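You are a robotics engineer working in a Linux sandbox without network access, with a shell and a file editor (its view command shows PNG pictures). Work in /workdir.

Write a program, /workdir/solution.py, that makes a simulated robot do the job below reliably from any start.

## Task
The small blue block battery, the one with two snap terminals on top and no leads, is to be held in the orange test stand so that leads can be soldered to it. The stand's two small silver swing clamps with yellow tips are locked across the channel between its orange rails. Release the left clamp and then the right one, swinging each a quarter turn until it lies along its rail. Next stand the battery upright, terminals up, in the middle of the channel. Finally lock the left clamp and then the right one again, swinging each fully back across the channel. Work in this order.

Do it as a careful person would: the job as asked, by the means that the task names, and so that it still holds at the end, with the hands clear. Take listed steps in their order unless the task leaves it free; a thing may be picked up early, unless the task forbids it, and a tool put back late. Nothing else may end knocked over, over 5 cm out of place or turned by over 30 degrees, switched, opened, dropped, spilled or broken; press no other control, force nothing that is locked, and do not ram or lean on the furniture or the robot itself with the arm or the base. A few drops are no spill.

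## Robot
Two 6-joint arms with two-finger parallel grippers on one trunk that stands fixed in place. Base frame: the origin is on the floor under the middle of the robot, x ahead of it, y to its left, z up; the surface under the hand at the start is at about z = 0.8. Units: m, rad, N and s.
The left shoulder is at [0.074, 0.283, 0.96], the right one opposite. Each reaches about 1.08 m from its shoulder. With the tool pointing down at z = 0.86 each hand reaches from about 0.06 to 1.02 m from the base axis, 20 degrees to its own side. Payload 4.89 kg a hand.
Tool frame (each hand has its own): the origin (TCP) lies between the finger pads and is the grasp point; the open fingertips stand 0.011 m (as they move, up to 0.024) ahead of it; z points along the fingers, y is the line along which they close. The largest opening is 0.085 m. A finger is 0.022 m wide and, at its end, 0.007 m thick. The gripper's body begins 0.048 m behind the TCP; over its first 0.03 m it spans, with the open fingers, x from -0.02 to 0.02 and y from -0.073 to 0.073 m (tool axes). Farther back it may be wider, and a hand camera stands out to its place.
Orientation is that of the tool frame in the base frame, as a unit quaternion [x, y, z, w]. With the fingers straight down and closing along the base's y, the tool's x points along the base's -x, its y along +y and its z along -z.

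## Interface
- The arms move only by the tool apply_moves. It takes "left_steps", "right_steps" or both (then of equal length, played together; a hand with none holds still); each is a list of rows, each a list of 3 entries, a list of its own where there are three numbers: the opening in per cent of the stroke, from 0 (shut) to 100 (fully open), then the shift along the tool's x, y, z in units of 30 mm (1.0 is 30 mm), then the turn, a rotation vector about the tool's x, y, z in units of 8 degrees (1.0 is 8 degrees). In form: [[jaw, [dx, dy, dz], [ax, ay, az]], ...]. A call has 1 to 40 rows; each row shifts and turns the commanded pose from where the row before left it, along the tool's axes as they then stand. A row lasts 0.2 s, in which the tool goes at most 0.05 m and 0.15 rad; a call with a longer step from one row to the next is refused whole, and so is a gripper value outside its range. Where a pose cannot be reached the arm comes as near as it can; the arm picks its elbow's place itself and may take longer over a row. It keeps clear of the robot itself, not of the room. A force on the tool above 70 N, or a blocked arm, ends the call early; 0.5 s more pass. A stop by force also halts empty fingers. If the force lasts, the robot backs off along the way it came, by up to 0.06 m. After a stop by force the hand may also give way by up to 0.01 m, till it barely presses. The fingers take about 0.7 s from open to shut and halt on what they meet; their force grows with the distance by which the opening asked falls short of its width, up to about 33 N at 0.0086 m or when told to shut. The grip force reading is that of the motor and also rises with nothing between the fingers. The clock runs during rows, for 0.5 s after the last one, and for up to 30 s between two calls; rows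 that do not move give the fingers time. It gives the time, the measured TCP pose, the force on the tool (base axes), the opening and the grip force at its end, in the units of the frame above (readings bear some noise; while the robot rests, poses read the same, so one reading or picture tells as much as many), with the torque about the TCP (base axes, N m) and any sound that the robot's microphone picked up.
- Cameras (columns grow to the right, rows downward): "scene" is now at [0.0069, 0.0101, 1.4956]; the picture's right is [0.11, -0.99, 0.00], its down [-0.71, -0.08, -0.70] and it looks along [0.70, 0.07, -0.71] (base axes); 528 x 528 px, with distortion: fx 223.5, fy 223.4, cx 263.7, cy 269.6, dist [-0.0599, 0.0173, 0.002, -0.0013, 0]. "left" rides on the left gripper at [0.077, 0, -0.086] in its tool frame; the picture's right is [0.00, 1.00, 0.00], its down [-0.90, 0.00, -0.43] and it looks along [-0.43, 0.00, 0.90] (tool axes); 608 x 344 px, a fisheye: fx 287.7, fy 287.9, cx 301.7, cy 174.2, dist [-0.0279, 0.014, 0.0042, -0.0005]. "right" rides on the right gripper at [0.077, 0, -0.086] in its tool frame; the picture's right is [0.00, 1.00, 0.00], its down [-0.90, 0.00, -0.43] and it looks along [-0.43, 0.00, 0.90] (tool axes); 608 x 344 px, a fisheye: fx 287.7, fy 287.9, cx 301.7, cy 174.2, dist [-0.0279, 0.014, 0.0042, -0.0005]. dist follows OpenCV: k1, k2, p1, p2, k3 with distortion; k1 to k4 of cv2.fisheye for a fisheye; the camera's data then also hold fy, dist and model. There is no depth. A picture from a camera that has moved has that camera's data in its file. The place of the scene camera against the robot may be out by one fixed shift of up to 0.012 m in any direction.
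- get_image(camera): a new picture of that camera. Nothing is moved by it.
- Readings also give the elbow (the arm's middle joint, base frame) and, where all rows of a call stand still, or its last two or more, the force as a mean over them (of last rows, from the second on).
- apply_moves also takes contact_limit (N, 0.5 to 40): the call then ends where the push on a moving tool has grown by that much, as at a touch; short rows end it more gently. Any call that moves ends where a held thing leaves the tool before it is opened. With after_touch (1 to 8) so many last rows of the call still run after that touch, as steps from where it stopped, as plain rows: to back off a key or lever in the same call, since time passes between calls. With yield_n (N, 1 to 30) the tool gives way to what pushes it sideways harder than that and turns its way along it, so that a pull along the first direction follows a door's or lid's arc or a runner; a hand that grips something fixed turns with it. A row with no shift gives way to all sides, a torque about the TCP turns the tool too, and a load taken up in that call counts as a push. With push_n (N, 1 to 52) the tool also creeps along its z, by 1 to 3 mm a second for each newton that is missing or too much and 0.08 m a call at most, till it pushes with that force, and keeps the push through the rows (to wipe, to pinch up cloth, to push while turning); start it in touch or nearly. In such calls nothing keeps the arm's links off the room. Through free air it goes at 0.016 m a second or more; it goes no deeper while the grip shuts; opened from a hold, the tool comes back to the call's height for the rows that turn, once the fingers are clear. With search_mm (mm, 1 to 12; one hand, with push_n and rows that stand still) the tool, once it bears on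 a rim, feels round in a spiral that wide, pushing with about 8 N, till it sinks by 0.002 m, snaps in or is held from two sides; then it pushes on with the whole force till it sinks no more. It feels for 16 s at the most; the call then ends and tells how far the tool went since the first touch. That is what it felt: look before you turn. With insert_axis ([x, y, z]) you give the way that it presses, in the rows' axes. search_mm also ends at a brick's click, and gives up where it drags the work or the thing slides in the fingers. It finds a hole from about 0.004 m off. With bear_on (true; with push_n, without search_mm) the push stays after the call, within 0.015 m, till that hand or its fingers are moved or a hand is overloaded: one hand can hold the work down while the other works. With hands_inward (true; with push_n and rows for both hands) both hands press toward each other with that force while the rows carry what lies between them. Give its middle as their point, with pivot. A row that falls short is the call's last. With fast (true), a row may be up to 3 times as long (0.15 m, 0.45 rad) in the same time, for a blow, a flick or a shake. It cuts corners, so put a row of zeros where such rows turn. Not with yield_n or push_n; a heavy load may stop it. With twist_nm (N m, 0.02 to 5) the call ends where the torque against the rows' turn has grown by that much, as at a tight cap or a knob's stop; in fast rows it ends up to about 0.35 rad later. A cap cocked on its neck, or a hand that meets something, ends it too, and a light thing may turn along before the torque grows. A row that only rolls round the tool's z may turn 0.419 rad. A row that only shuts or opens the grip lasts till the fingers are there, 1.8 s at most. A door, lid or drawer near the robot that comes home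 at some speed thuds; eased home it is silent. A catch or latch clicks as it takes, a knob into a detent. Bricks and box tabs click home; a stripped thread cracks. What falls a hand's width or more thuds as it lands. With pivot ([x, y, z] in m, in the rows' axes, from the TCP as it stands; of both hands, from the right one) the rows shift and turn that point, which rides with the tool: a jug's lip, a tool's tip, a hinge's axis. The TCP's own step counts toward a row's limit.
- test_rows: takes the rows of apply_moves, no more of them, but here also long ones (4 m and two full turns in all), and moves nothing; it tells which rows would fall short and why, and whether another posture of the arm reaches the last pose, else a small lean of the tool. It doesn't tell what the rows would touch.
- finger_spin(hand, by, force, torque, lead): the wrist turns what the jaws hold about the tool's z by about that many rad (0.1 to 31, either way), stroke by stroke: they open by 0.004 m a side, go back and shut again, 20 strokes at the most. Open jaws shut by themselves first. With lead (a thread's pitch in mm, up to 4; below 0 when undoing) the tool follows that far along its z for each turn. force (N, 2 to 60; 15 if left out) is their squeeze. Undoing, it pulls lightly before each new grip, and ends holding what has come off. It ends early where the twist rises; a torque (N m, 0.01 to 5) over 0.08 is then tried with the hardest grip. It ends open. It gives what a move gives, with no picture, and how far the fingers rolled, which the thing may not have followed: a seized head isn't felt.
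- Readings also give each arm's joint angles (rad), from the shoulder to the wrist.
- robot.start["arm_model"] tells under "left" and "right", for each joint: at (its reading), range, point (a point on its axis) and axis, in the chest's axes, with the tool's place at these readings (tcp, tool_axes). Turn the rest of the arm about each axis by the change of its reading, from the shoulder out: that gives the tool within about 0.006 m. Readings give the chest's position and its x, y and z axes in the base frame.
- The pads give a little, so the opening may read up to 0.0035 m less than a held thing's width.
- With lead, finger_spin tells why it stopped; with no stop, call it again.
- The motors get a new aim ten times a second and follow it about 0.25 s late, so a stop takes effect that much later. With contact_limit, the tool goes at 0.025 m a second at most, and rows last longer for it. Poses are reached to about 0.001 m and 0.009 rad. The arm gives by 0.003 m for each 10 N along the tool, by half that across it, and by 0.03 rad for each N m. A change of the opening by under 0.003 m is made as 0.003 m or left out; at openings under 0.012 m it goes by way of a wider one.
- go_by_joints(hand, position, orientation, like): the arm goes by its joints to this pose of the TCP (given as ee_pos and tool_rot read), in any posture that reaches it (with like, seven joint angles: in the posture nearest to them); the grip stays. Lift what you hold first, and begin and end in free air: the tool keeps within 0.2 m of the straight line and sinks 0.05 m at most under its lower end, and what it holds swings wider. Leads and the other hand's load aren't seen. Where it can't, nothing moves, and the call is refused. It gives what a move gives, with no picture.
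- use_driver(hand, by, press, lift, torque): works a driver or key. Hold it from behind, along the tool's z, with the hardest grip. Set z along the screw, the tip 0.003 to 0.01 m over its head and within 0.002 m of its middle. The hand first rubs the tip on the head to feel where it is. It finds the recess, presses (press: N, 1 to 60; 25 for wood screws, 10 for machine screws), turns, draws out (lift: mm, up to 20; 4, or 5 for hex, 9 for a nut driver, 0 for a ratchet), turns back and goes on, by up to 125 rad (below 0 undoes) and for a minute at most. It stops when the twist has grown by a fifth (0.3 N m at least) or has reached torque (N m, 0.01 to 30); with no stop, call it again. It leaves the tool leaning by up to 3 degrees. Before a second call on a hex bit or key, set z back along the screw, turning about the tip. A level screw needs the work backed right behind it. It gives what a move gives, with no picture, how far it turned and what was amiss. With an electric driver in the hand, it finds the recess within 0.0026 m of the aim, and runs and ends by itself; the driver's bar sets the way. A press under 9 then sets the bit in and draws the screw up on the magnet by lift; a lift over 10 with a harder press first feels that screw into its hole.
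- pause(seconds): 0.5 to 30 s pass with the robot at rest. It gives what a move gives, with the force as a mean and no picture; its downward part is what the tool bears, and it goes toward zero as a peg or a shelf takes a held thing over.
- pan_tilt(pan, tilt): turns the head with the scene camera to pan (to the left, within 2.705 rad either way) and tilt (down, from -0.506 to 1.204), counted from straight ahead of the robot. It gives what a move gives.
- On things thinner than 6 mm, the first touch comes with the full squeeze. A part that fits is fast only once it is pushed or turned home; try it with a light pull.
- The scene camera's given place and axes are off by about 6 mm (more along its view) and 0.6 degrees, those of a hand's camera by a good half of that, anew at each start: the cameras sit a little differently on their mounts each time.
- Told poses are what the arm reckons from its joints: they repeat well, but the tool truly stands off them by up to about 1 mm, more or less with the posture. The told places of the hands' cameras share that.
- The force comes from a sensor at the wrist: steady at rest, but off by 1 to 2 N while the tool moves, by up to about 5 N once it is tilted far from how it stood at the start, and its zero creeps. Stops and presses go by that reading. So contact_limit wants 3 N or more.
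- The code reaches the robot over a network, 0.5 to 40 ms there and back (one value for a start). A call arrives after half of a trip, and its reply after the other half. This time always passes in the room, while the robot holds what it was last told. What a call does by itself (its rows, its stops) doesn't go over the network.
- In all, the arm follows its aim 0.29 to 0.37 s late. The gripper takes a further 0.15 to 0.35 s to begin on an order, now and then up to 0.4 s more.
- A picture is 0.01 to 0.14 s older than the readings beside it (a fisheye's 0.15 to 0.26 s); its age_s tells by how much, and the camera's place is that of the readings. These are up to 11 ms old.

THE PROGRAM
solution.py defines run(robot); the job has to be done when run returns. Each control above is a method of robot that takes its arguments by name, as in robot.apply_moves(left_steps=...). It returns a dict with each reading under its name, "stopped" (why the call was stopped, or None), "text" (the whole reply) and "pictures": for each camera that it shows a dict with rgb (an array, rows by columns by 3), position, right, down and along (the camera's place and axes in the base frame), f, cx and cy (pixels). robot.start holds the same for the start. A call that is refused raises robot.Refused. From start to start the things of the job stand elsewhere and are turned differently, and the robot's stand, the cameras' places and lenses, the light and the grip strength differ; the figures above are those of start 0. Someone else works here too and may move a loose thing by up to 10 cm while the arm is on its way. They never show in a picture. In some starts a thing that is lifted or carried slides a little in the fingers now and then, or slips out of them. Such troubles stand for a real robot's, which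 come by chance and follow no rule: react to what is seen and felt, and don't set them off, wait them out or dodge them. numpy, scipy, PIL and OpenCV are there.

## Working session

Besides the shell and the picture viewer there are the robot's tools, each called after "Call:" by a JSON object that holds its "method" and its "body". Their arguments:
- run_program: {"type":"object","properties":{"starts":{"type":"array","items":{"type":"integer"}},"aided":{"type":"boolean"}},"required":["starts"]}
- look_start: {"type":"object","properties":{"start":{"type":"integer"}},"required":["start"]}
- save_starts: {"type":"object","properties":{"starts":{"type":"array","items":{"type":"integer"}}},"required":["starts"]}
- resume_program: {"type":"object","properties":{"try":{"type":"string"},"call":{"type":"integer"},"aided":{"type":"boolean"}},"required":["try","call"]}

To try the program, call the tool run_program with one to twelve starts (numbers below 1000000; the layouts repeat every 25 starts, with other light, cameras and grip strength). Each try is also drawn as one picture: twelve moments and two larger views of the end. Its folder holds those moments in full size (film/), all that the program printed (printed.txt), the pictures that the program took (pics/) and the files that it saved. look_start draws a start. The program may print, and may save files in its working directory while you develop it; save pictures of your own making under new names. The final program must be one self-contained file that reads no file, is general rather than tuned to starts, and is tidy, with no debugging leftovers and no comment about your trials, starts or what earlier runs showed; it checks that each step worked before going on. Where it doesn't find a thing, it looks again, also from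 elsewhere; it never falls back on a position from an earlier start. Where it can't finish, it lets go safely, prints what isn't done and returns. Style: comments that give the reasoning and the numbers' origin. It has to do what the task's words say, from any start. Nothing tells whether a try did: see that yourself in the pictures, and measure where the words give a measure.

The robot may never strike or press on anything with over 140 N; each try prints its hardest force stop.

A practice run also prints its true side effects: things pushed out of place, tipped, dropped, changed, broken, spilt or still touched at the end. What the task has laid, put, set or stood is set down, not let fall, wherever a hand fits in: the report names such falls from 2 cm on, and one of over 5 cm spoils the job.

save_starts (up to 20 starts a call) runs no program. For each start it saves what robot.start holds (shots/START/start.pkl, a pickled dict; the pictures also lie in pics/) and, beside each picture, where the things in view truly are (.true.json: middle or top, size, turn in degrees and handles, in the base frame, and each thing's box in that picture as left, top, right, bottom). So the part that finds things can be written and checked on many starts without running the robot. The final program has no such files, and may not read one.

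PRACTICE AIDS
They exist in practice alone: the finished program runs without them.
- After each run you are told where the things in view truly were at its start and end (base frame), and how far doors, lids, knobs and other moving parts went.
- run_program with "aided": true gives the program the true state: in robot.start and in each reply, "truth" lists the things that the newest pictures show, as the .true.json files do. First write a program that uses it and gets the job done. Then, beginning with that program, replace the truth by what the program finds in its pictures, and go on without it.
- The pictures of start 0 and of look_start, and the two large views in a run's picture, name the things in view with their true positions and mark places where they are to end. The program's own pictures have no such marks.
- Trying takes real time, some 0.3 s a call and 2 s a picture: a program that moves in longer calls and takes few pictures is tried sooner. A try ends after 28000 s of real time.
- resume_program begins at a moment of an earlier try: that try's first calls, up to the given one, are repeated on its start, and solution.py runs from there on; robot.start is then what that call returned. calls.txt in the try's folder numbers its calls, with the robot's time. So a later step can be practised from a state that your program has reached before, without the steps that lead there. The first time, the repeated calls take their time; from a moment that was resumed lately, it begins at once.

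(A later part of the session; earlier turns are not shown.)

Call:
{"method": "run_program", "body": {"starts": [3,8,11,21,22,13], "aided": true}}

```text
start 3: the program crashed; ended at 8 s after 4 calls; force stops 0; side effects: none; picture: runs/007_start3/film.png
truly, at the start (base frame, m): left stand clamp middle [0.411, -1.17, 0.848], turned to 90.0 degrees (shut 0.0, open 90.0); right stand clamp middle [0.368, -1.191, 0.848], turned to 90.0 degrees (shut 0.0, open 90.0); block battery middle [0.156, -0.795, 0.824], turned -13.0 degrees; test stand channel top [0.39, -1.18, 0.84], turned 180.0 degrees; first motor bell middle [0.108, -1.044, 0.815], turned to -0.0 degrees (shut 0.0, open 360.0); second propeller washer middle [0.035, -1.024, 0.813], turned -162.0 degrees; motor lead middle [0.132, -1.049, 0.809]; tester power key middle [0.336, -0.997, 0.823], slid to -0.0 (shut 0.0, open 0.002); motor lead middle [0.129, -1.054, 0.812]; motor lead middle [0.12, -1.058, 0.814]; first brushless motor middle [0.11, -1.063, 0.817], turned -175.0 degrees; second motor bell middle [0.043, -1.048, 0.815], turned to -0.5 degrees (shut 0.0, open 360.0); third propeller nut middle [-0.017, -1.013, 0.813], turned -175.0 degrees; third propeller washer middle [-0.016, -1.021, 0.813], turned -173.0 degrees; second brushless motor middle [0.05, -1.067, 0.816], turned -161.0 degrees; third motor phase a bullet plug middle [-0.035, -1.0, 0.803], turned -8.0 degrees
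truly, at the end (base frame, m): left stand clamp middle [0.411, -1.17, 0.848], turned to 90.0 degrees (shut 0.0, open 90.0); right stand clamp middle [0.368, -1.191, 0.848], turned to 90.0 degrees (shut 0.0, open 90.0); block battery middle [0.156, -0.795, 0.824], turned -13.0 degrees; test stand channel top [0.39, -1.18, 0.84], turned 180.0 degrees; tachometer power key middle [0.366, -1.14, 0.834], slid to -0.0 (shut 0.0, open 0.002); supply lead socket middle [0.338, -1.082, 0.804], turned -90.0 degrees; insulation offcut middle [0.295, -1.11, 0.802], turned -70.0 degrees; supply lead middle [0.492, -1.107, 0.805]; voltage knob middle [0.587, -1.193, 0.864], turned to 0.0 degrees (shut 0.0, open 240.0); supply lead middle [0.505, -1.101, 0.805]; throttle knob middle [0.372, -1.017, 0.829], turned to 0.0 degrees (shut 0.0, open 240.0); insulation offcut middle [0.28, -1.08, 0.802], turned -160.0 degrees; servo tester middle [0.36, -1.01, 0.815], turned 180.0 degrees; tester power key middle [0.336, -0.997, 0.823], slid to -0.0 (shut 0.0, open 0.002); bench power supply middle [0.609, -1.292, 0.876], turned 180.0 degrees; supply power key middle [0.647, -1.198, 0.876], slid to -0.0 (shut 0.0, open 0.002)
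truly, parts that move: left stand clamp turns from 0 (shut) to 90 (open) degrees: 90 at the start, 90 to 90 on the way, 90 at the end; right stand clamp turns from 0 (shut) to 90 (open) degrees: 90 at the start, 90 to 90 on the way, 90 at the end; first motor bell turns from 0 (shut) to 360 (open) degrees: -0 at the start, -0 to -0 on the way, -0 at the end; tester power key slides from 0 (shut) to 2 (open) mm: -0 at the start, -0 to -0 on the way, -0 at the end; second motor bell turns from 0 (shut) to 360 (open) degrees: -0.5 at the start, -0.5 to -0.5 on the way, -0.5 at the end; tachometer power key slides from 0 (shut) to 2 (open) mm: -0 at the start, -0 to -0 on the way, -0 at the end; throttle knob turns from 0 (shut) to 240 (open) degrees: 0 at the start, 0 to 0 on the way, 0 at the end; servo horn turns from -60 (shut) to 60 (open) degrees: -31 at the start, -31 to -31 on the way, -31 at the end
Traceback (most recent call last):
  File "solution.py", line 79, in run
    try: job(robot,LOG)
         ~~~^^^^^^^^^^^
  File "solution.py", line 106, in job
    look('far',c,H,0,.26)
    ~~~~^^^^^^^^^^^^^^^^^
  File "solution.py", line 105, in look
    a.go(*view(x,h,t,roll,d)); a.last=robot.pause(seconds=.5); return snap(tag)
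                                                                      ~~~~^^^^^
  File "solution.py", line 98, in snap
    LOG.append(dict(tag=tag,pic=p,truth=T,tcp=a.p,R=a.R,w=r[hand+'_gripper_width'],c=c,H=H));
                                                          ~^^^^^^^^^^^^^^^^^^^^^^^
KeyError: 'right_gripper_width'

start 8: the program crashed; ended at 7 s after 4 calls; force stops 0; side effects: none; picture: runs/007_start8/film.png
truly, at the start (base frame, m): right stand clamp middle [0.991, 0.068, 0.848], turned to 90.0 degrees (shut 0.0, open 90.0); block battery middle [0.744, -0.087, 0.824], turned 75.0 degrees; test stand channel top [0.98, 0.09, 0.84], turned -90.0 degrees; servo horn middle [0.801, 0.276, 0.84], turned to -31.0 degrees (shut -60.0, open 60.0); servo middle [0.795, 0.27, 0.819], turned -90.0 degrees; first motor bell middle [0.843, -0.192, 0.815], turned to -0.0 degrees (shut 0.0, open 360.0); tester power key middle [0.797, 0.036, 0.823], slid to -0.0 (shut 0.0, open 0.002); motor lead middle [0.849, -0.168, 0.809]; servo lead middle [0.803, 0.196, 0.801]; motor lead middle [0.854, -0.171, 0.812]; motor lead middle [0.858, -0.18, 0.814]; first brushless motor middle [0.863, -0.19, 0.817], turned -85.0 degrees; second motor bell middle [0.848, -0.256, 0.815], turned to -0.5 degrees (shut 0.0, open 360.0); third motor phase a bullet plug middle [0.8, -0.335, 0.803], turned 82.0 degrees; third motor phase b bullet plug middle [0.804, -0.351, 0.805], turned 93.0 degrees; second brushless motor middle [0.867, -0.25, 0.816], turned -71.0 degrees
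truly, at the end (base frame, m): left stand clamp middle [0.969, 0.111, 0.848], turned to 90.0 degrees (shut 0.0, open 90.0); right stand clamp middle [0.991, 0.068, 0.848], turned to 90.0 degrees (shut 0.0, open 90.0); block battery middle [0.744, -0.087, 0.824], turned 75.0 degrees; test stand channel top [0.98, 0.09, 0.84], turned -90.0 degrees; tachometer power key middle [0.94, 0.066, 0.834], slid to -0.0 (shut 0.0, open 0.002); supply lead socket middle [0.882, 0.038, 0.804], turned 0.0 degrees; throttle knob middle [0.817, 0.073, 0.829], turned to 0.0 degrees (shut 0.0, open 240.0); insulation offcut middle [0.91, -0.005, 0.802], turned 20.0 degrees; supply lead middle [0.907, 0.193, 0.805]; supply lead middle [0.901, 0.206, 0.805]; servo tester middle [0.81, 0.06, 0.815], turned -90.0 degrees; tester power key middle [0.797, 0.036, 0.823], slid to -0.0 (shut 0.0, open 0.002); insulation offcut middle [0.88, -0.02, 0.802], turned -70.0 degrees; voltage knob middle [0.993, 0.287, 0.864], turned to 0.0 degrees (shut 0.0, open 240.0); servo plug middle [0.79, 0.133, 0.801], turned 180.0 degrees; servo lead middle [0.803, 0.196, 0.801]
truly, parts that move: right stand clamp turns from 0 (shut) to 90 (open) degrees: 90 at the start, 90 to 90 on the way, 90 at the end; servo horn turns from -60 (shut) to 60 (open) degrees: -31 at the start, -31 to -31 on the way, -31 at the end; first motor bell turns from 0 (shut) to 360 (open) degrees: -0 at the start, -0 to -0 on the way, -0 at the end; tester power key slides from 0 (shut) to 2 (open) mm: -0 at the start, -0 to -0 on the way, -0 at the end; second motor bell turns from 0 (shut) to 360 (open) degrees: -0.5 at the start, -0.5 to -0.5 on the way, -0.5 at the end; supply power key slides from 0 (shut) to 2 (open) mm: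 -0 at the start, -0 to -0 on the way, -0 at the end; tachometer power key slides from 0 (shut) to 2 (open) mm: -0 at the start, -0 to -0 on the way, -0 at the end; throttle knob turns from 0 (shut) to 240 (open) degrees: 0 at the start, 0 to 0 on the way, 0 at the end
Traceback (most recent call last):
  File "solution.py", line 79, in run
    try: job(robot,LOG)
         ~~~^^^^^^^^^^^
  File "solution.py", line 106, in job
    look('far',c,H,0,.26)
    ~~~~^^^^^^^^^^^^^^^^^
  File "solution.py", line 105, in look
    a.go(*view(x,h,t,roll,d)); a.last=robot.pause(seconds=.5); return snap(tag)
                                                                      ~~~~^^^^^
  File "solution.py", line 98, in snap
    LOG.append(dict(tag=tag,pic=p,truth=T,tcp=a.p,R=a.R,w=r[hand+'_gripper_width'],c=c,H=H));
                                                          ~^^^^^^^^^^^^^^^^^^^^^^^
KeyError: 'left_gripper_width'

start 11: the program crashed; ended at 6 s after 4 calls; force stops 0; side effects: none; picture: runs/007_start11/film.png
truly, at the start (base frame, m): left stand clamp middle [0.669, 0.011, 0.848], turned to 90.0 degrees (shut 0.0, open 90.0); right stand clamp middle [0.691, -0.032, 0.848], turned to 90.0 degrees (shut 0.0, open 90.0); block battery middle [0.215, -0.028, 0.824], turned -128.0 degrees; test stand channel top [0.68, -0.01, 0.84], turned -90.0 degrees; servo horn middle [0.501, 0.176, 0.84], turned to -31.0 degrees (shut -60.0, open 60.0); voltage knob middle [0.693, 0.188, 0.864], turned to 0.0 degrees (shut 0.0, open 240.0); servo middle [0.495, 0.17, 0.819], turned -90.0 degrees; supply power key middle [0.698, 0.247, 0.876], slid to -0.0 (shut 0.0, open 0.002); supply lead middle [0.601, 0.106, 0.805]; servo lead middle [0.503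, 0.096, 0.801]; supply lead middle [0.607, 0.093, 0.805]; supply output key middle [0.698, 0.247, 0.845], slid to -0.0 (shut 0.0, open 0.002); motor lead middle [0.558, -0.28, 0.814]; motor lead middle [0.554, -0.271, 0.812]; first motor bell middle [0.543, -0.291, 0.815], turned to -0.0 degrees (shut 0.0, open 360.0); first brushless motor middle [0.563, -0.29, 0.817], turned -85.0 degrees
truly, at the end (base frame, m): left stand clamp middle [0.669, 0.011, 0.848], turned to 90.0 degrees (shut 0.0, open 90.0); right stand clamp middle [0.691, -0.032, 0.848], turned to 90.0 degrees (shut 0.0, open 90.0); block battery middle [0.215, -0.028, 0.824], turned -128.0 degrees; test stand channel top [0.68, -0.01, 0.84], turned -90.0 degrees; tachometer power key middle [0.64, -0.034, 0.834], slid to -0.0 (shut 0.0, open 0.002); supply lead socket middle [0.582, -0.062, 0.804], turned 0.0 degrees; insulation offcut middle [0.61, -0.105, 0.802], turned 20.0 degrees; supply lead middle [0.607, 0.093, 0.805]; voltage knob middle [0.693, 0.188, 0.864], turned to 0.0 degrees (shut 0.0, open 240.0); supply lead middle [0.601, 0.106, 0.805]; throttle knob middle [0.516, -0.027, 0.829], turned to 0.0 degrees (shut 0.0, open 240.0); insulation offcut middle [0.58, -0.12, 0.802], turned -70.0 degrees; servo tester middle [0.51, -0.04, 0.815], turned -90.0 degrees; tester power key middle [0.497, -0.064, 0.823], slid to -0.0 (shut 0.0, open 0.002); bench power supply middle [0.792, 0.21, 0.876], turned -90.0 degrees; supply power key middle [0.698, 0.247, 0.876], slid to -0.0 (shut 0.0, open 0.002)
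truly, parts that move: left stand clamp turns from 0 (shut) to 90 (open) degrees: 90 at the start, 90 to 90 on the way, 90 at the end; right stand clamp turns from 0 (shut) to 90 (open) degrees: 90 at the start, 90 to 90 on the way, 90 at the end; servo horn turns from -60 (shut) to 60 (open) degrees: -31 at the start, -31 to -31 on the way, -31 at the end; voltage knob turns from 0 (shut) to 240 (open) degrees: 0 at the start, 0 to 0 on the way, 0 at the end; supply power key slides from 0 (shut) to 2 (open) mm: -0 at the start, -0 to -0 on the way, -0 at the end; supply output key slides from 0 (shut) to 2 (open) mm: -0 at the start, -0 to -0 on the way, -0 at the end; first motor bell turns from 0 (shut) to 360 (open) degrees: -0 at the start, -0 to -0 on the way, -0 at the end; tester power key slides from 0 (shut) to 2 (open) mm: -0 at the start, -0 to -0 on the way, -0 at the end
Traceback (most recent call last):
  File "solution.py", line 79, in run
    try: job(robot,LOG)
         ~~~^^^^^^^^^^^
  File "solution.py", line 106, in job
    look('far',c,H,0,.26)
    ~~~~^^^^^^^^^^^^^^^^^
  File "solution.py", line 105, in look
    a.go(*view(x,h,t,roll,d)); a.last=robot.pause(seconds=.5); return snap(tag)
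                                                                      ~~~~^^^^^
  File "solution.py", line 98, in snap
    LOG.append(dict(tag=tag,pic=p,truth=T,tcp=a.p,R=a.R,w=r[hand+'_gripper_width'],c=c,H=H));
                                                          ~^^^^^^^^^^^^^^^^^^^^^^^
KeyError: 'right_gripper_width'

start 21: the program crashed; ended at 8 s after 4 calls; force stops 0; side effects: none; picture: runs/007_start21/film.png
truly, at the start (base frame, m): left stand clamp middle [0.748, 0.976, 0.848], turned to 90.0 degrees (shut 0.0, open 90.0); right stand clamp middle [0.793, 0.961, 0.848], turned to 90.0 degrees (shut 0.0, open 90.0); block battery middle [0.706, 0.564, 0.824], turned 94.0 degrees; test stand channel top [0.771, 0.969, 0.84], turned -45.0 degrees
truly, at the end (base frame, m): left stand clamp middle [0.748, 0.976, 0.848], turned to 90.0 degrees (shut 0.0, open 90.0); right stand clamp middle [0.793, 0.961, 0.848], turned to 90.0 degrees (shut 0.0, open 90.0); block battery middle [0.706, 0.564, 0.824], turned 94.0 degrees; test stand channel top [0.771, 0.969, 0.84], turned -45.0 degrees; tachometer power key middle [0.759, 0.923, 0.834], slid to -0.0 (shut 0.0, open 0.002); supply lead socket middle [0.738, 0.863, 0.804], turned 45.0 degrees; insulation offcut middle [0.788, 0.852, 0.802], turned 65.0 degrees; supply lead middle [0.646, 0.99, 0.805]; throttle knob middle [0.667, 0.841, 0.829], turned to 0.0 degrees (shut 0.0, open 240.0); voltage knob middle [0.64, 1.118, 0.864], turned to 0.0 degrees (shut 0.0, open 240.0); supply lead middle [0.633, 0.995, 0.805]; insulation offcut middle [0.778, 0.82, 0.802], turned -25.0 degrees; servo tester middle [0.672, 0.827, 0.815], turned -45.0 degrees; tester power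 key middle [0.68, 0.801, 0.823], slid to -0.0 (shut 0.0, open 0.002); servo plug middle [0.606, 0.865, 0.801], turned -135.0 degrees; bench power supply middle [0.694, 1.203, 0.876], turned -45.0 degrees
truly, parts that move: left stand clamp turns from 0 (shut) to 90 (open) degrees: 90 at the start, 90 to 90 on the way, 90 at the end; right stand clamp turns from 0 (shut) to 90 (open) degrees: 90 at the start, 90 to 90 on the way, 90 at the end; tachometer power key slides from 0 (shut) to 2 (open) mm: -0 at the start, -0 to -0 on the way, -0 at the end; throttle knob turns from 0 (shut) to 240 (open) degrees: 0 at the start, 0 to 0 on the way, 0 at the end; tester power key slides from 0 (shut) to 2 (open) mm: -0 at the start, -0 to -0 on the way, -0 at the end; voltage knob turns from 0 (shut) to 240 (open) degrees: 0 at the start, 0 to 0 on the way, 0 at the end
Traceback (most recent call last):
  File "solution.py", line 79, in run
    try: job(robot,LOG)
         ~~~^^^^^^^^^^^
  File "solution.py", line 106, in job
    look('far',c,H,0,.26)
    ~~~~^^^^^^^^^^^^^^^^^
  File "solution.py", line 105, in look
    a.go(*view(x,h,t,roll,d)); a.last=robot.pause(seconds=.5); return snap(tag)
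                                                                      ~~~~^^^^^
  File "solution.py", line 98, in snap
    LOG.append(dict(tag=tag,pic=p,truth=T,tcp=a.p,R=a.R,w=r[hand+'_gripper_width'],c=c,H=H));
                                                          ~^^^^^^^^^^^^^^^^^^^^^^^
KeyError: 'left_gripper_width'

start 22: the program crashed; ended at 6 s after 4 calls; force stops 0; side effects: none; picture: runs/007_start22/film.png
truly, at the start (base frame, m): left stand clamp middle [0.869, 0.111, 0.848], turned to 90.0 degrees (shut 0.0, open 90.0); right stand clamp middle [0.891, 0.068, 0.848], turned to 90.0 degrees (shut 0.0, open 90.0); block battery middle [0.442, 0.095, 0.824], turned 136.0 degrees; test stand channel top [0.88, 0.09, 0.84], turned -90.0 degrees; servo horn middle [0.701, 0.276, 0.84], turned to -31.0 degrees (shut -60.0, open 60.0); servo middle [0.695, 0.27, 0.819], turned -90.0 degrees; servo lead middle [0.703, 0.196, 0.801]; first motor bell middle [0.743, -0.191, 0.815], turned to -0.0 degrees (shut 0.0, open 360.0); second motor bell middle [0.748, -0.256, 0.815], turned to -0.5 degrees (shut 0.0, open 360.0); third motor bell middle [0.741, -0.314, 0.815], turned to -0.0 degrees (shut 0.0, open 360.0); second brushless motor middle [0.767, -0.25, 0.816], turned -71.0 degrees; first brushless motor middle [0.763, -0.19, 0.817], turned -85.0 degrees; motor lead middle [0.749, -0.168, 0.809]; third brushless motor middle [0.76, -0.312, 0.816], turned -85.0 degrees; throttle knob middle [0.717, 0.073, 0.829], turned to 0.0 degrees (shut 0.0, open 240.0); fourth motor bell middle [0.751, -0.354, 0.814], turned to 0.1 degrees (shut 0.0, open 360.0)
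truly, at the end (base frame, m): left stand clamp middle [0.869, 0.111, 0.848], turned to 90.0 degrees (shut 0.0, open 90.0); right stand clamp middle [0.891, 0.068, 0.848], turned to 90.0 degrees (shut 0.0, open 90.0); block battery middle [0.442, 0.095, 0.824], turned 136.0 degrees; test stand channel top [0.88, 0.09, 0.84], turned -90.0 degrees; tachometer power key middle [0.84, 0.066, 0.834], slid to -0.0 (shut 0.0, open 0.002); supply lead socket middle [0.782, 0.038, 0.804], turned 0.0 degrees; insulation offcut middle [0.81, -0.005, 0.802], turned 20.0 degrees; supply lead middle [0.807, 0.193, 0.805]; throttle knob middle [0.717, 0.073, 0.829], turned to 0.0 degrees (shut 0.0, open 240.0); supply lead middle [0.801, 0.206, 0.805]; voltage knob middle [0.893, 0.288, 0.864], turned to 0.0 degrees (shut 0.0, open 240.0); insulation offcut middle [0.78, -0.02, 0.802], turned -70.0 degrees; servo tester middle [0.71, 0.06, 0.815], turned -90.0 degrees; tester power key middle [0.697, 0.036, 0.823], slid to -0.0 (shut 0.0, open 0.002); servo plug middle [0.69, 0.133, 0.801], turned 180.0 degrees; bench power supply middle [0.992, 0.31, 0.876], turned -90.0 degrees
truly, parts that move: left stand clamp turns from 0 (shut) to 90 (open) degrees: 90 at the start, 90 to 90 on the way, 90 at the end; right stand clamp turns from 0 (shut) to 90 (open) degrees: 90 at the start, 90 to 90 on the way, 90 at the end; servo horn turns from -60 (shut) to 60 (open) degrees: -31 at the start, -31 to -31 on the way, -31 at the end; first motor bell turns from 0 (shut) to 360 (open) degrees: -0 at the start, -0 to -0 on the way, -0 at the end; second motor bell turns from 0 (shut) to 360 (open) degrees: -0.5 at the start, -0.5 to -0.5 on the way, -0.5 at the end; third motor bell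 turns from 0 (shut) to 360 (open) degrees: -0 at the start, -0 to -0 on the way, -0 at the end; throttle knob turns from 0 (shut) to 240 (open) degrees: 0 at the start, 0 to 0 on the way, 0 at the end; fourth motor bell turns from 0 (shut) to 360 (open) degrees: 0.1 at the start, 0.1 to 0.1 on the way, 0.1 at the end
Traceback (most recent call last):
  File "solution.py", line 79, in run
    try: job(robot,LOG)
         ~~~^^^^^^^^^^^
  File "solution.py", line 106, in job
    look('far',c,H,0,.26)
    ~~~~^^^^^^^^^^^^^^^^^
  File "solution.py", line 105, in look
    a.go(*view(x,h,t,roll,d)); a.last=robot.pause(seconds=.5); return snap(tag)
                                                                      ~~~~^^^^^
  File "solution.py", line 98, in snap
    LOG.append(dict(tag=tag,pic=p,truth=T,tcp=a.p,R=a.R,w=r[hand+'_gripper_width'],c=c,H=H));
                                                          ~^^^^^^^^^^^^^^^^^^^^^^^
KeyError: 'left_gripper_width'

start 13: the program crashed; ended at 6 s after 4 calls; force stops 0; side effects: none; picture: runs/007_start13/film.png
truly, at the start (base frame, m): left stand clamp middle [0.769, 0.111, 0.848], turned to 90.0 degrees (shut 0.0, open 90.0); block battery middle [0.521, 0.175, 0.824], turned -26.0 degrees; test stand channel top [0.78, 0.09, 0.84], turned -90.0 degrees; servo horn middle [0.601, 0.276, 0.84], turned to -31.0 degrees (shut -60.0, open 60.0); servo middle [0.595, 0.27, 0.819], turned -90.0 degrees; servo lead middle [0.603, 0.196, 0.801]; servo plug middle [0.59, 0.133, 0.801], turned 180.0 degrees; supply lead middle [0.701, 0.206, 0.805]; supply power key middle [0.798, 0.347, 0.876], slid to -0.0 (shut 0.0, open 0.002); supply lead middle [0.707, 0.193, 0.805]; voltage knob middle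 [0.793, 0.288, 0.864], turned to 0.0 degrees (shut 0.0, open 240.0); throttle knob middle [0.617, 0.073, 0.829], turned to 0.0 degrees (shut 0.0, open 240.0); first motor bell middle [0.643, -0.191, 0.815], turned to -0.0 degrees (shut 0.0, open 360.0); supply output key middle [0.798, 0.347, 0.845], slid to -0.0 (shut 0.0, open 0.002); first brushless motor middle [0.663, -0.19, 0.817], turned -85.0 degrees; second motor bell middle [0.648, -0.256, 0.815], turned to -0.5 degrees (shut 0.0, open 360.0)
truly, at the end (base frame, m): left stand clamp middle [0.769, 0.111, 0.848], turned to 90.0 degrees (shut 0.0, open 90.0); right stand clamp middle [0.791, 0.068, 0.848], turned to 90.0 degrees (shut 0.0, open 90.0); block battery middle [0.521, 0.175, 0.824], turned -26.0 degrees; test stand channel top [0.78, 0.09, 0.84], turned -90.0 degrees; tachometer power key middle [0.74, 0.066, 0.834], slid to -0.0 (shut 0.0, open 0.002); supply lead socket middle [0.682, 0.038, 0.804], turned 0.0 degrees; insulation offcut middle [0.71, -0.005, 0.802], turned 20.0 degrees; supply lead middle [0.707, 0.193, 0.805]; voltage knob middle [0.793, 0.288, 0.864], turned to 0.0 degrees (shut 0.0, open 240.0); supply lead middle [0.701, 0.206, 0.805]; throttle knob middle [0.617, 0.073, 0.829], turned to 0.0 degrees (shut 0.0, open 240.0); insulation offcut middle [0.68, -0.02, 0.802], turned -70.0 degrees; servo tester middle [0.61, 0.06, 0.815], turned -90.0 degrees; tester power key middle [0.597, 0.036, 0.823], slid to -0.0 (shut 0.0, open 0.002); bench power supply middle [0.892, 0.31, 0.876], turned -90.0 degrees; supply power key middle [0.798, 0.347, 0.876], slid to -0.0 (shut 0.0, open 0.002)
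truly, parts that move: left stand clamp turns from 0 (shut) to 90 (open) degrees: 90 at the start, 90 to 90 on the way, 90 at the end; servo horn turns from -60 (shut) to 60 (open) degrees: -31 at the start, -31 to -31 on the way, -31 at the end; supply power key slides from 0 (shut) to 2 (open) mm: -0 at the start, -0 to -0 on the way, -0 at the end; voltage knob turns from 0 (shut) to 240 (open) degrees: 0 at the start, 0 to 0 on the way, 0 at the end; throttle knob turns from 0 (shut) to 240 (open) degrees: 0 at the start, 0 to 0 on the way, 0 at the end; first motor bell turns from 0 (shut) to 360 (open) degrees: -0 at the start, -0 to -0 on the way, -0 at the end; supply output key slides from 0 (shut) to 2 (open) mm: -0 at the start, -0 to -0 on the way, -0 at the end; second motor bell turns from 0 (shut) to 360 (open) degrees: -0.5 at the start, -0.5 to -0.5 on the way, -0.5 at the end
Traceback (most recent call last):
  File "solution.py", line 79, in run
    try: job(robot,LOG)
         ~~~^^^^^^^^^^^
  File "solution.py", line 106, in job
    look('far',c,H,0,.26)
    ~~~~^^^^^^^^^^^^^^^^^
  File "solution.py", line 105, in look
    a.go(*view(x,h,t,roll,d)); a.last=robot.pause(seconds=.5); return snap(tag)
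                                                                      ~~~~^^^^^
  File "solution.py", line 98, in snap
    LOG.append(dict(tag=tag,pic=p,truth=T,tcp=a.p,R=a.R,w=r[hand+'_gripper_width'],c=c,H=H));
                                                          ~^^^^^^^^^^^^^^^^^^^^^^^
KeyError: 'left_gripper_width'
```

```bash
cd /workdir; python3 - <<'E'
s=open('solution.py').read()
s=s.replace("w=r[hand+'_gripper_width'],c=c,H=H)); \n        return r","w=a.last[hand+'_gripper_width'],c=c,H=H)); \n        return {**a.last,'truth':r['truth']}")
open('solution.py','w').write(s)
E
grep -n "return {" solution.py; cp solution.py dev/aided.py
```

```text
99:        return {**a.last,'truth':r['truth']}
```

Call:
{"method": "run_program", "body": {"starts": [8], "aided": true}}

```text
start 8: the program ran to its end; ended at 138 s after 83 calls; force stops 0; side effects: none; picture: runs/008_start8/film.png
truly, at the start (base frame, m): right stand clamp middle [0.991, 0.068, 0.848], turned to 90.0 degrees (shut 0.0, open 90.0); block battery middle [0.744, -0.087, 0.824], turned 75.0 degrees; test stand channel top [0.98, 0.09, 0.84], turned -90.0 degrees; servo horn middle [0.801, 0.276, 0.84], turned to -31.0 degrees (shut -60.0, open 60.0); servo middle [0.795, 0.27, 0.819], turned -90.0 degrees; first motor bell middle [0.843, -0.192, 0.815], turned to -0.0 degrees (shut 0.0, open 360.0); tester power key middle [0.797, 0.036, 0.823], slid to -0.0 (shut 0.0, open 0.002); motor lead middle [0.849, -0.168, 0.809]; servo lead middle [0.803, 0.196, 0.801]; motor lead middle [0.854, -0.171, 0.812]; motor lead middle [0.858, -0.18, 0.814]; first brushless motor middle [0.863, -0.19, 0.817], turned -85.0 degrees; second motor bell middle [0.848,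 -0.256, 0.815], turned to -0.5 degrees (shut 0.0, open 360.0); third motor phase a bullet plug middle [0.8, -0.335, 0.803], turned 82.0 degrees; third motor phase b bullet plug middle [0.804, -0.351, 0.805], turned 93.0 degrees; second brushless motor middle [0.867, -0.25, 0.816], turned -71.0 degrees
truly, at the end (base frame, m): left stand clamp middle [0.969, 0.111, 0.848], turned to 90.0 degrees (shut 0.0, open 90.0); right stand clamp middle [0.991, 0.068, 0.848], turned to 90.0 degrees (shut 0.0, open 90.0); block battery middle [0.98, 0.09, 0.864], turned -180.0 degrees; test stand channel top [0.98, 0.09, 0.84], turned -90.0 degrees; tachometer power key middle [0.94, 0.066, 0.834], slid to -0.0 (shut 0.0, open 0.002); supply lead socket middle [0.882, 0.038, 0.804], turned 0.0 degrees; insulation offcut middle [0.91, -0.005, 0.802], turned 20.0 degrees; supply lead middle [0.907, 0.193, 0.805]; throttle knob middle [0.817, 0.073, 0.829], turned to 0.0 degrees (shut 0.0, open 240.0); supply lead middle [0.901, 0.206, 0.805]; insulation offcut middle [0.88, -0.02, 0.802], turned -70.0 degrees; servo tester middle [0.81, 0.06, 0.815], turned -90.0 degrees; voltage knob middle [0.993, 0.287, 0.864], turned to 0.0 degrees (shut 0.0, open 240.0); tester power key middle [0.797, 0.036, 0.823], slid to -0.0 (shut 0.0, open 0.002); servo lead middle [0.803, 0.196, 0.801]; bench power supply middle [1.092, 0.31, 0.876], turned -90.0 degrees
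truly, parts that move: right stand clamp turns from 0 (shut) to 90 (open) degrees: 90 at the start, -0 to 90 on the way, 90 at the end; servo horn turns from -60 (shut) to 60 (open) degrees: -31 at the start, -31 to -31 on the way, -31 at the end; first motor bell turns from 0 (shut) to 360 (open) degrees: -0 at the start, -0 to -0 on the way, -0 at the end; tester power key slides from 0 (shut) to 2 (open) mm: -0 at the start, -0 to -0 on the way, -0 at the end; second motor bell turns from 0 (shut) to 360 (open) degrees: -0.5 at the start, -0.5 to -0.5 on the way, -0.5 at the end; supply power key slides from 0 (shut) to 2 (open) mm: -0 at the start, -0 to -0 on the way, -0 at the end; tachometer power key slides from 0 (shut) to 2 (open) mm: -0 at the start, -0 to -0 on the way, -0 at the end; throttle knob turns from 0 (shut) to 240 (open) degrees: 0 at the start, 0 to 0 on the way, 0 at the end
swing left 21 True 13.5
swing left 30 True 10.1
bat {'name': 'block battery', 'centre': [0.744, -0.087, 0.824], 'size': [0.026, 0.018, 0.048], 'yaw': 75.0, 'tilt': 0, 'foot_top_z': [0.8, 0.848]}
bat [0.744, -0.087, 0.824] 75.0
bat [0.744, -0.087, 0.824] 75.0
bat [0.744, -0.087, 0.824] 75.0
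held0 72.4 0.0178 43.7 (array([ 4., -0., 23.]), 0, [0.744, -0.087, 0.824]) []
held1 75.0 0.0178 43.8 (array([ 4.,  0., 23.]), 0, [0.744, -0.087, 0.909]) []
held2 79.7 0.0178 44.3 (array([ 4., -0., 22.]), 0, [0.98, 0.09, 0.909]) []
held3 82.1 0.0178 43.3 (array([ 4., -0., 22.]), 0, [0.98, 0.09, 0.87]) []
STOP stopped in row 18 (left hand): the force on the tool changed by as much as was asked; the commanded pose now lies on the row's line, as far along as the tool got
down [-0.2 -0.1  0.2] [0.2, -0.2, 0.4]
{'name': 'block battery', 'centre': [0.98, 0.09, 0.864], 'size': [0.026, 0.018, 0.048], 'yaw': -180.0, 'tilt': 0, 'foot_top_z': [0.84, 0.888]}
swing left 18 True 12.0
swing left 36 True 12.0
{'name': 'block battery', 'centre': [0.98, 0.09, 0.864], 'size': [0.026, 0.018, 0.048], 'yaw': -180.0, 'tilt': 0, 'foot_top_z': [0.84, 0.888]}
```

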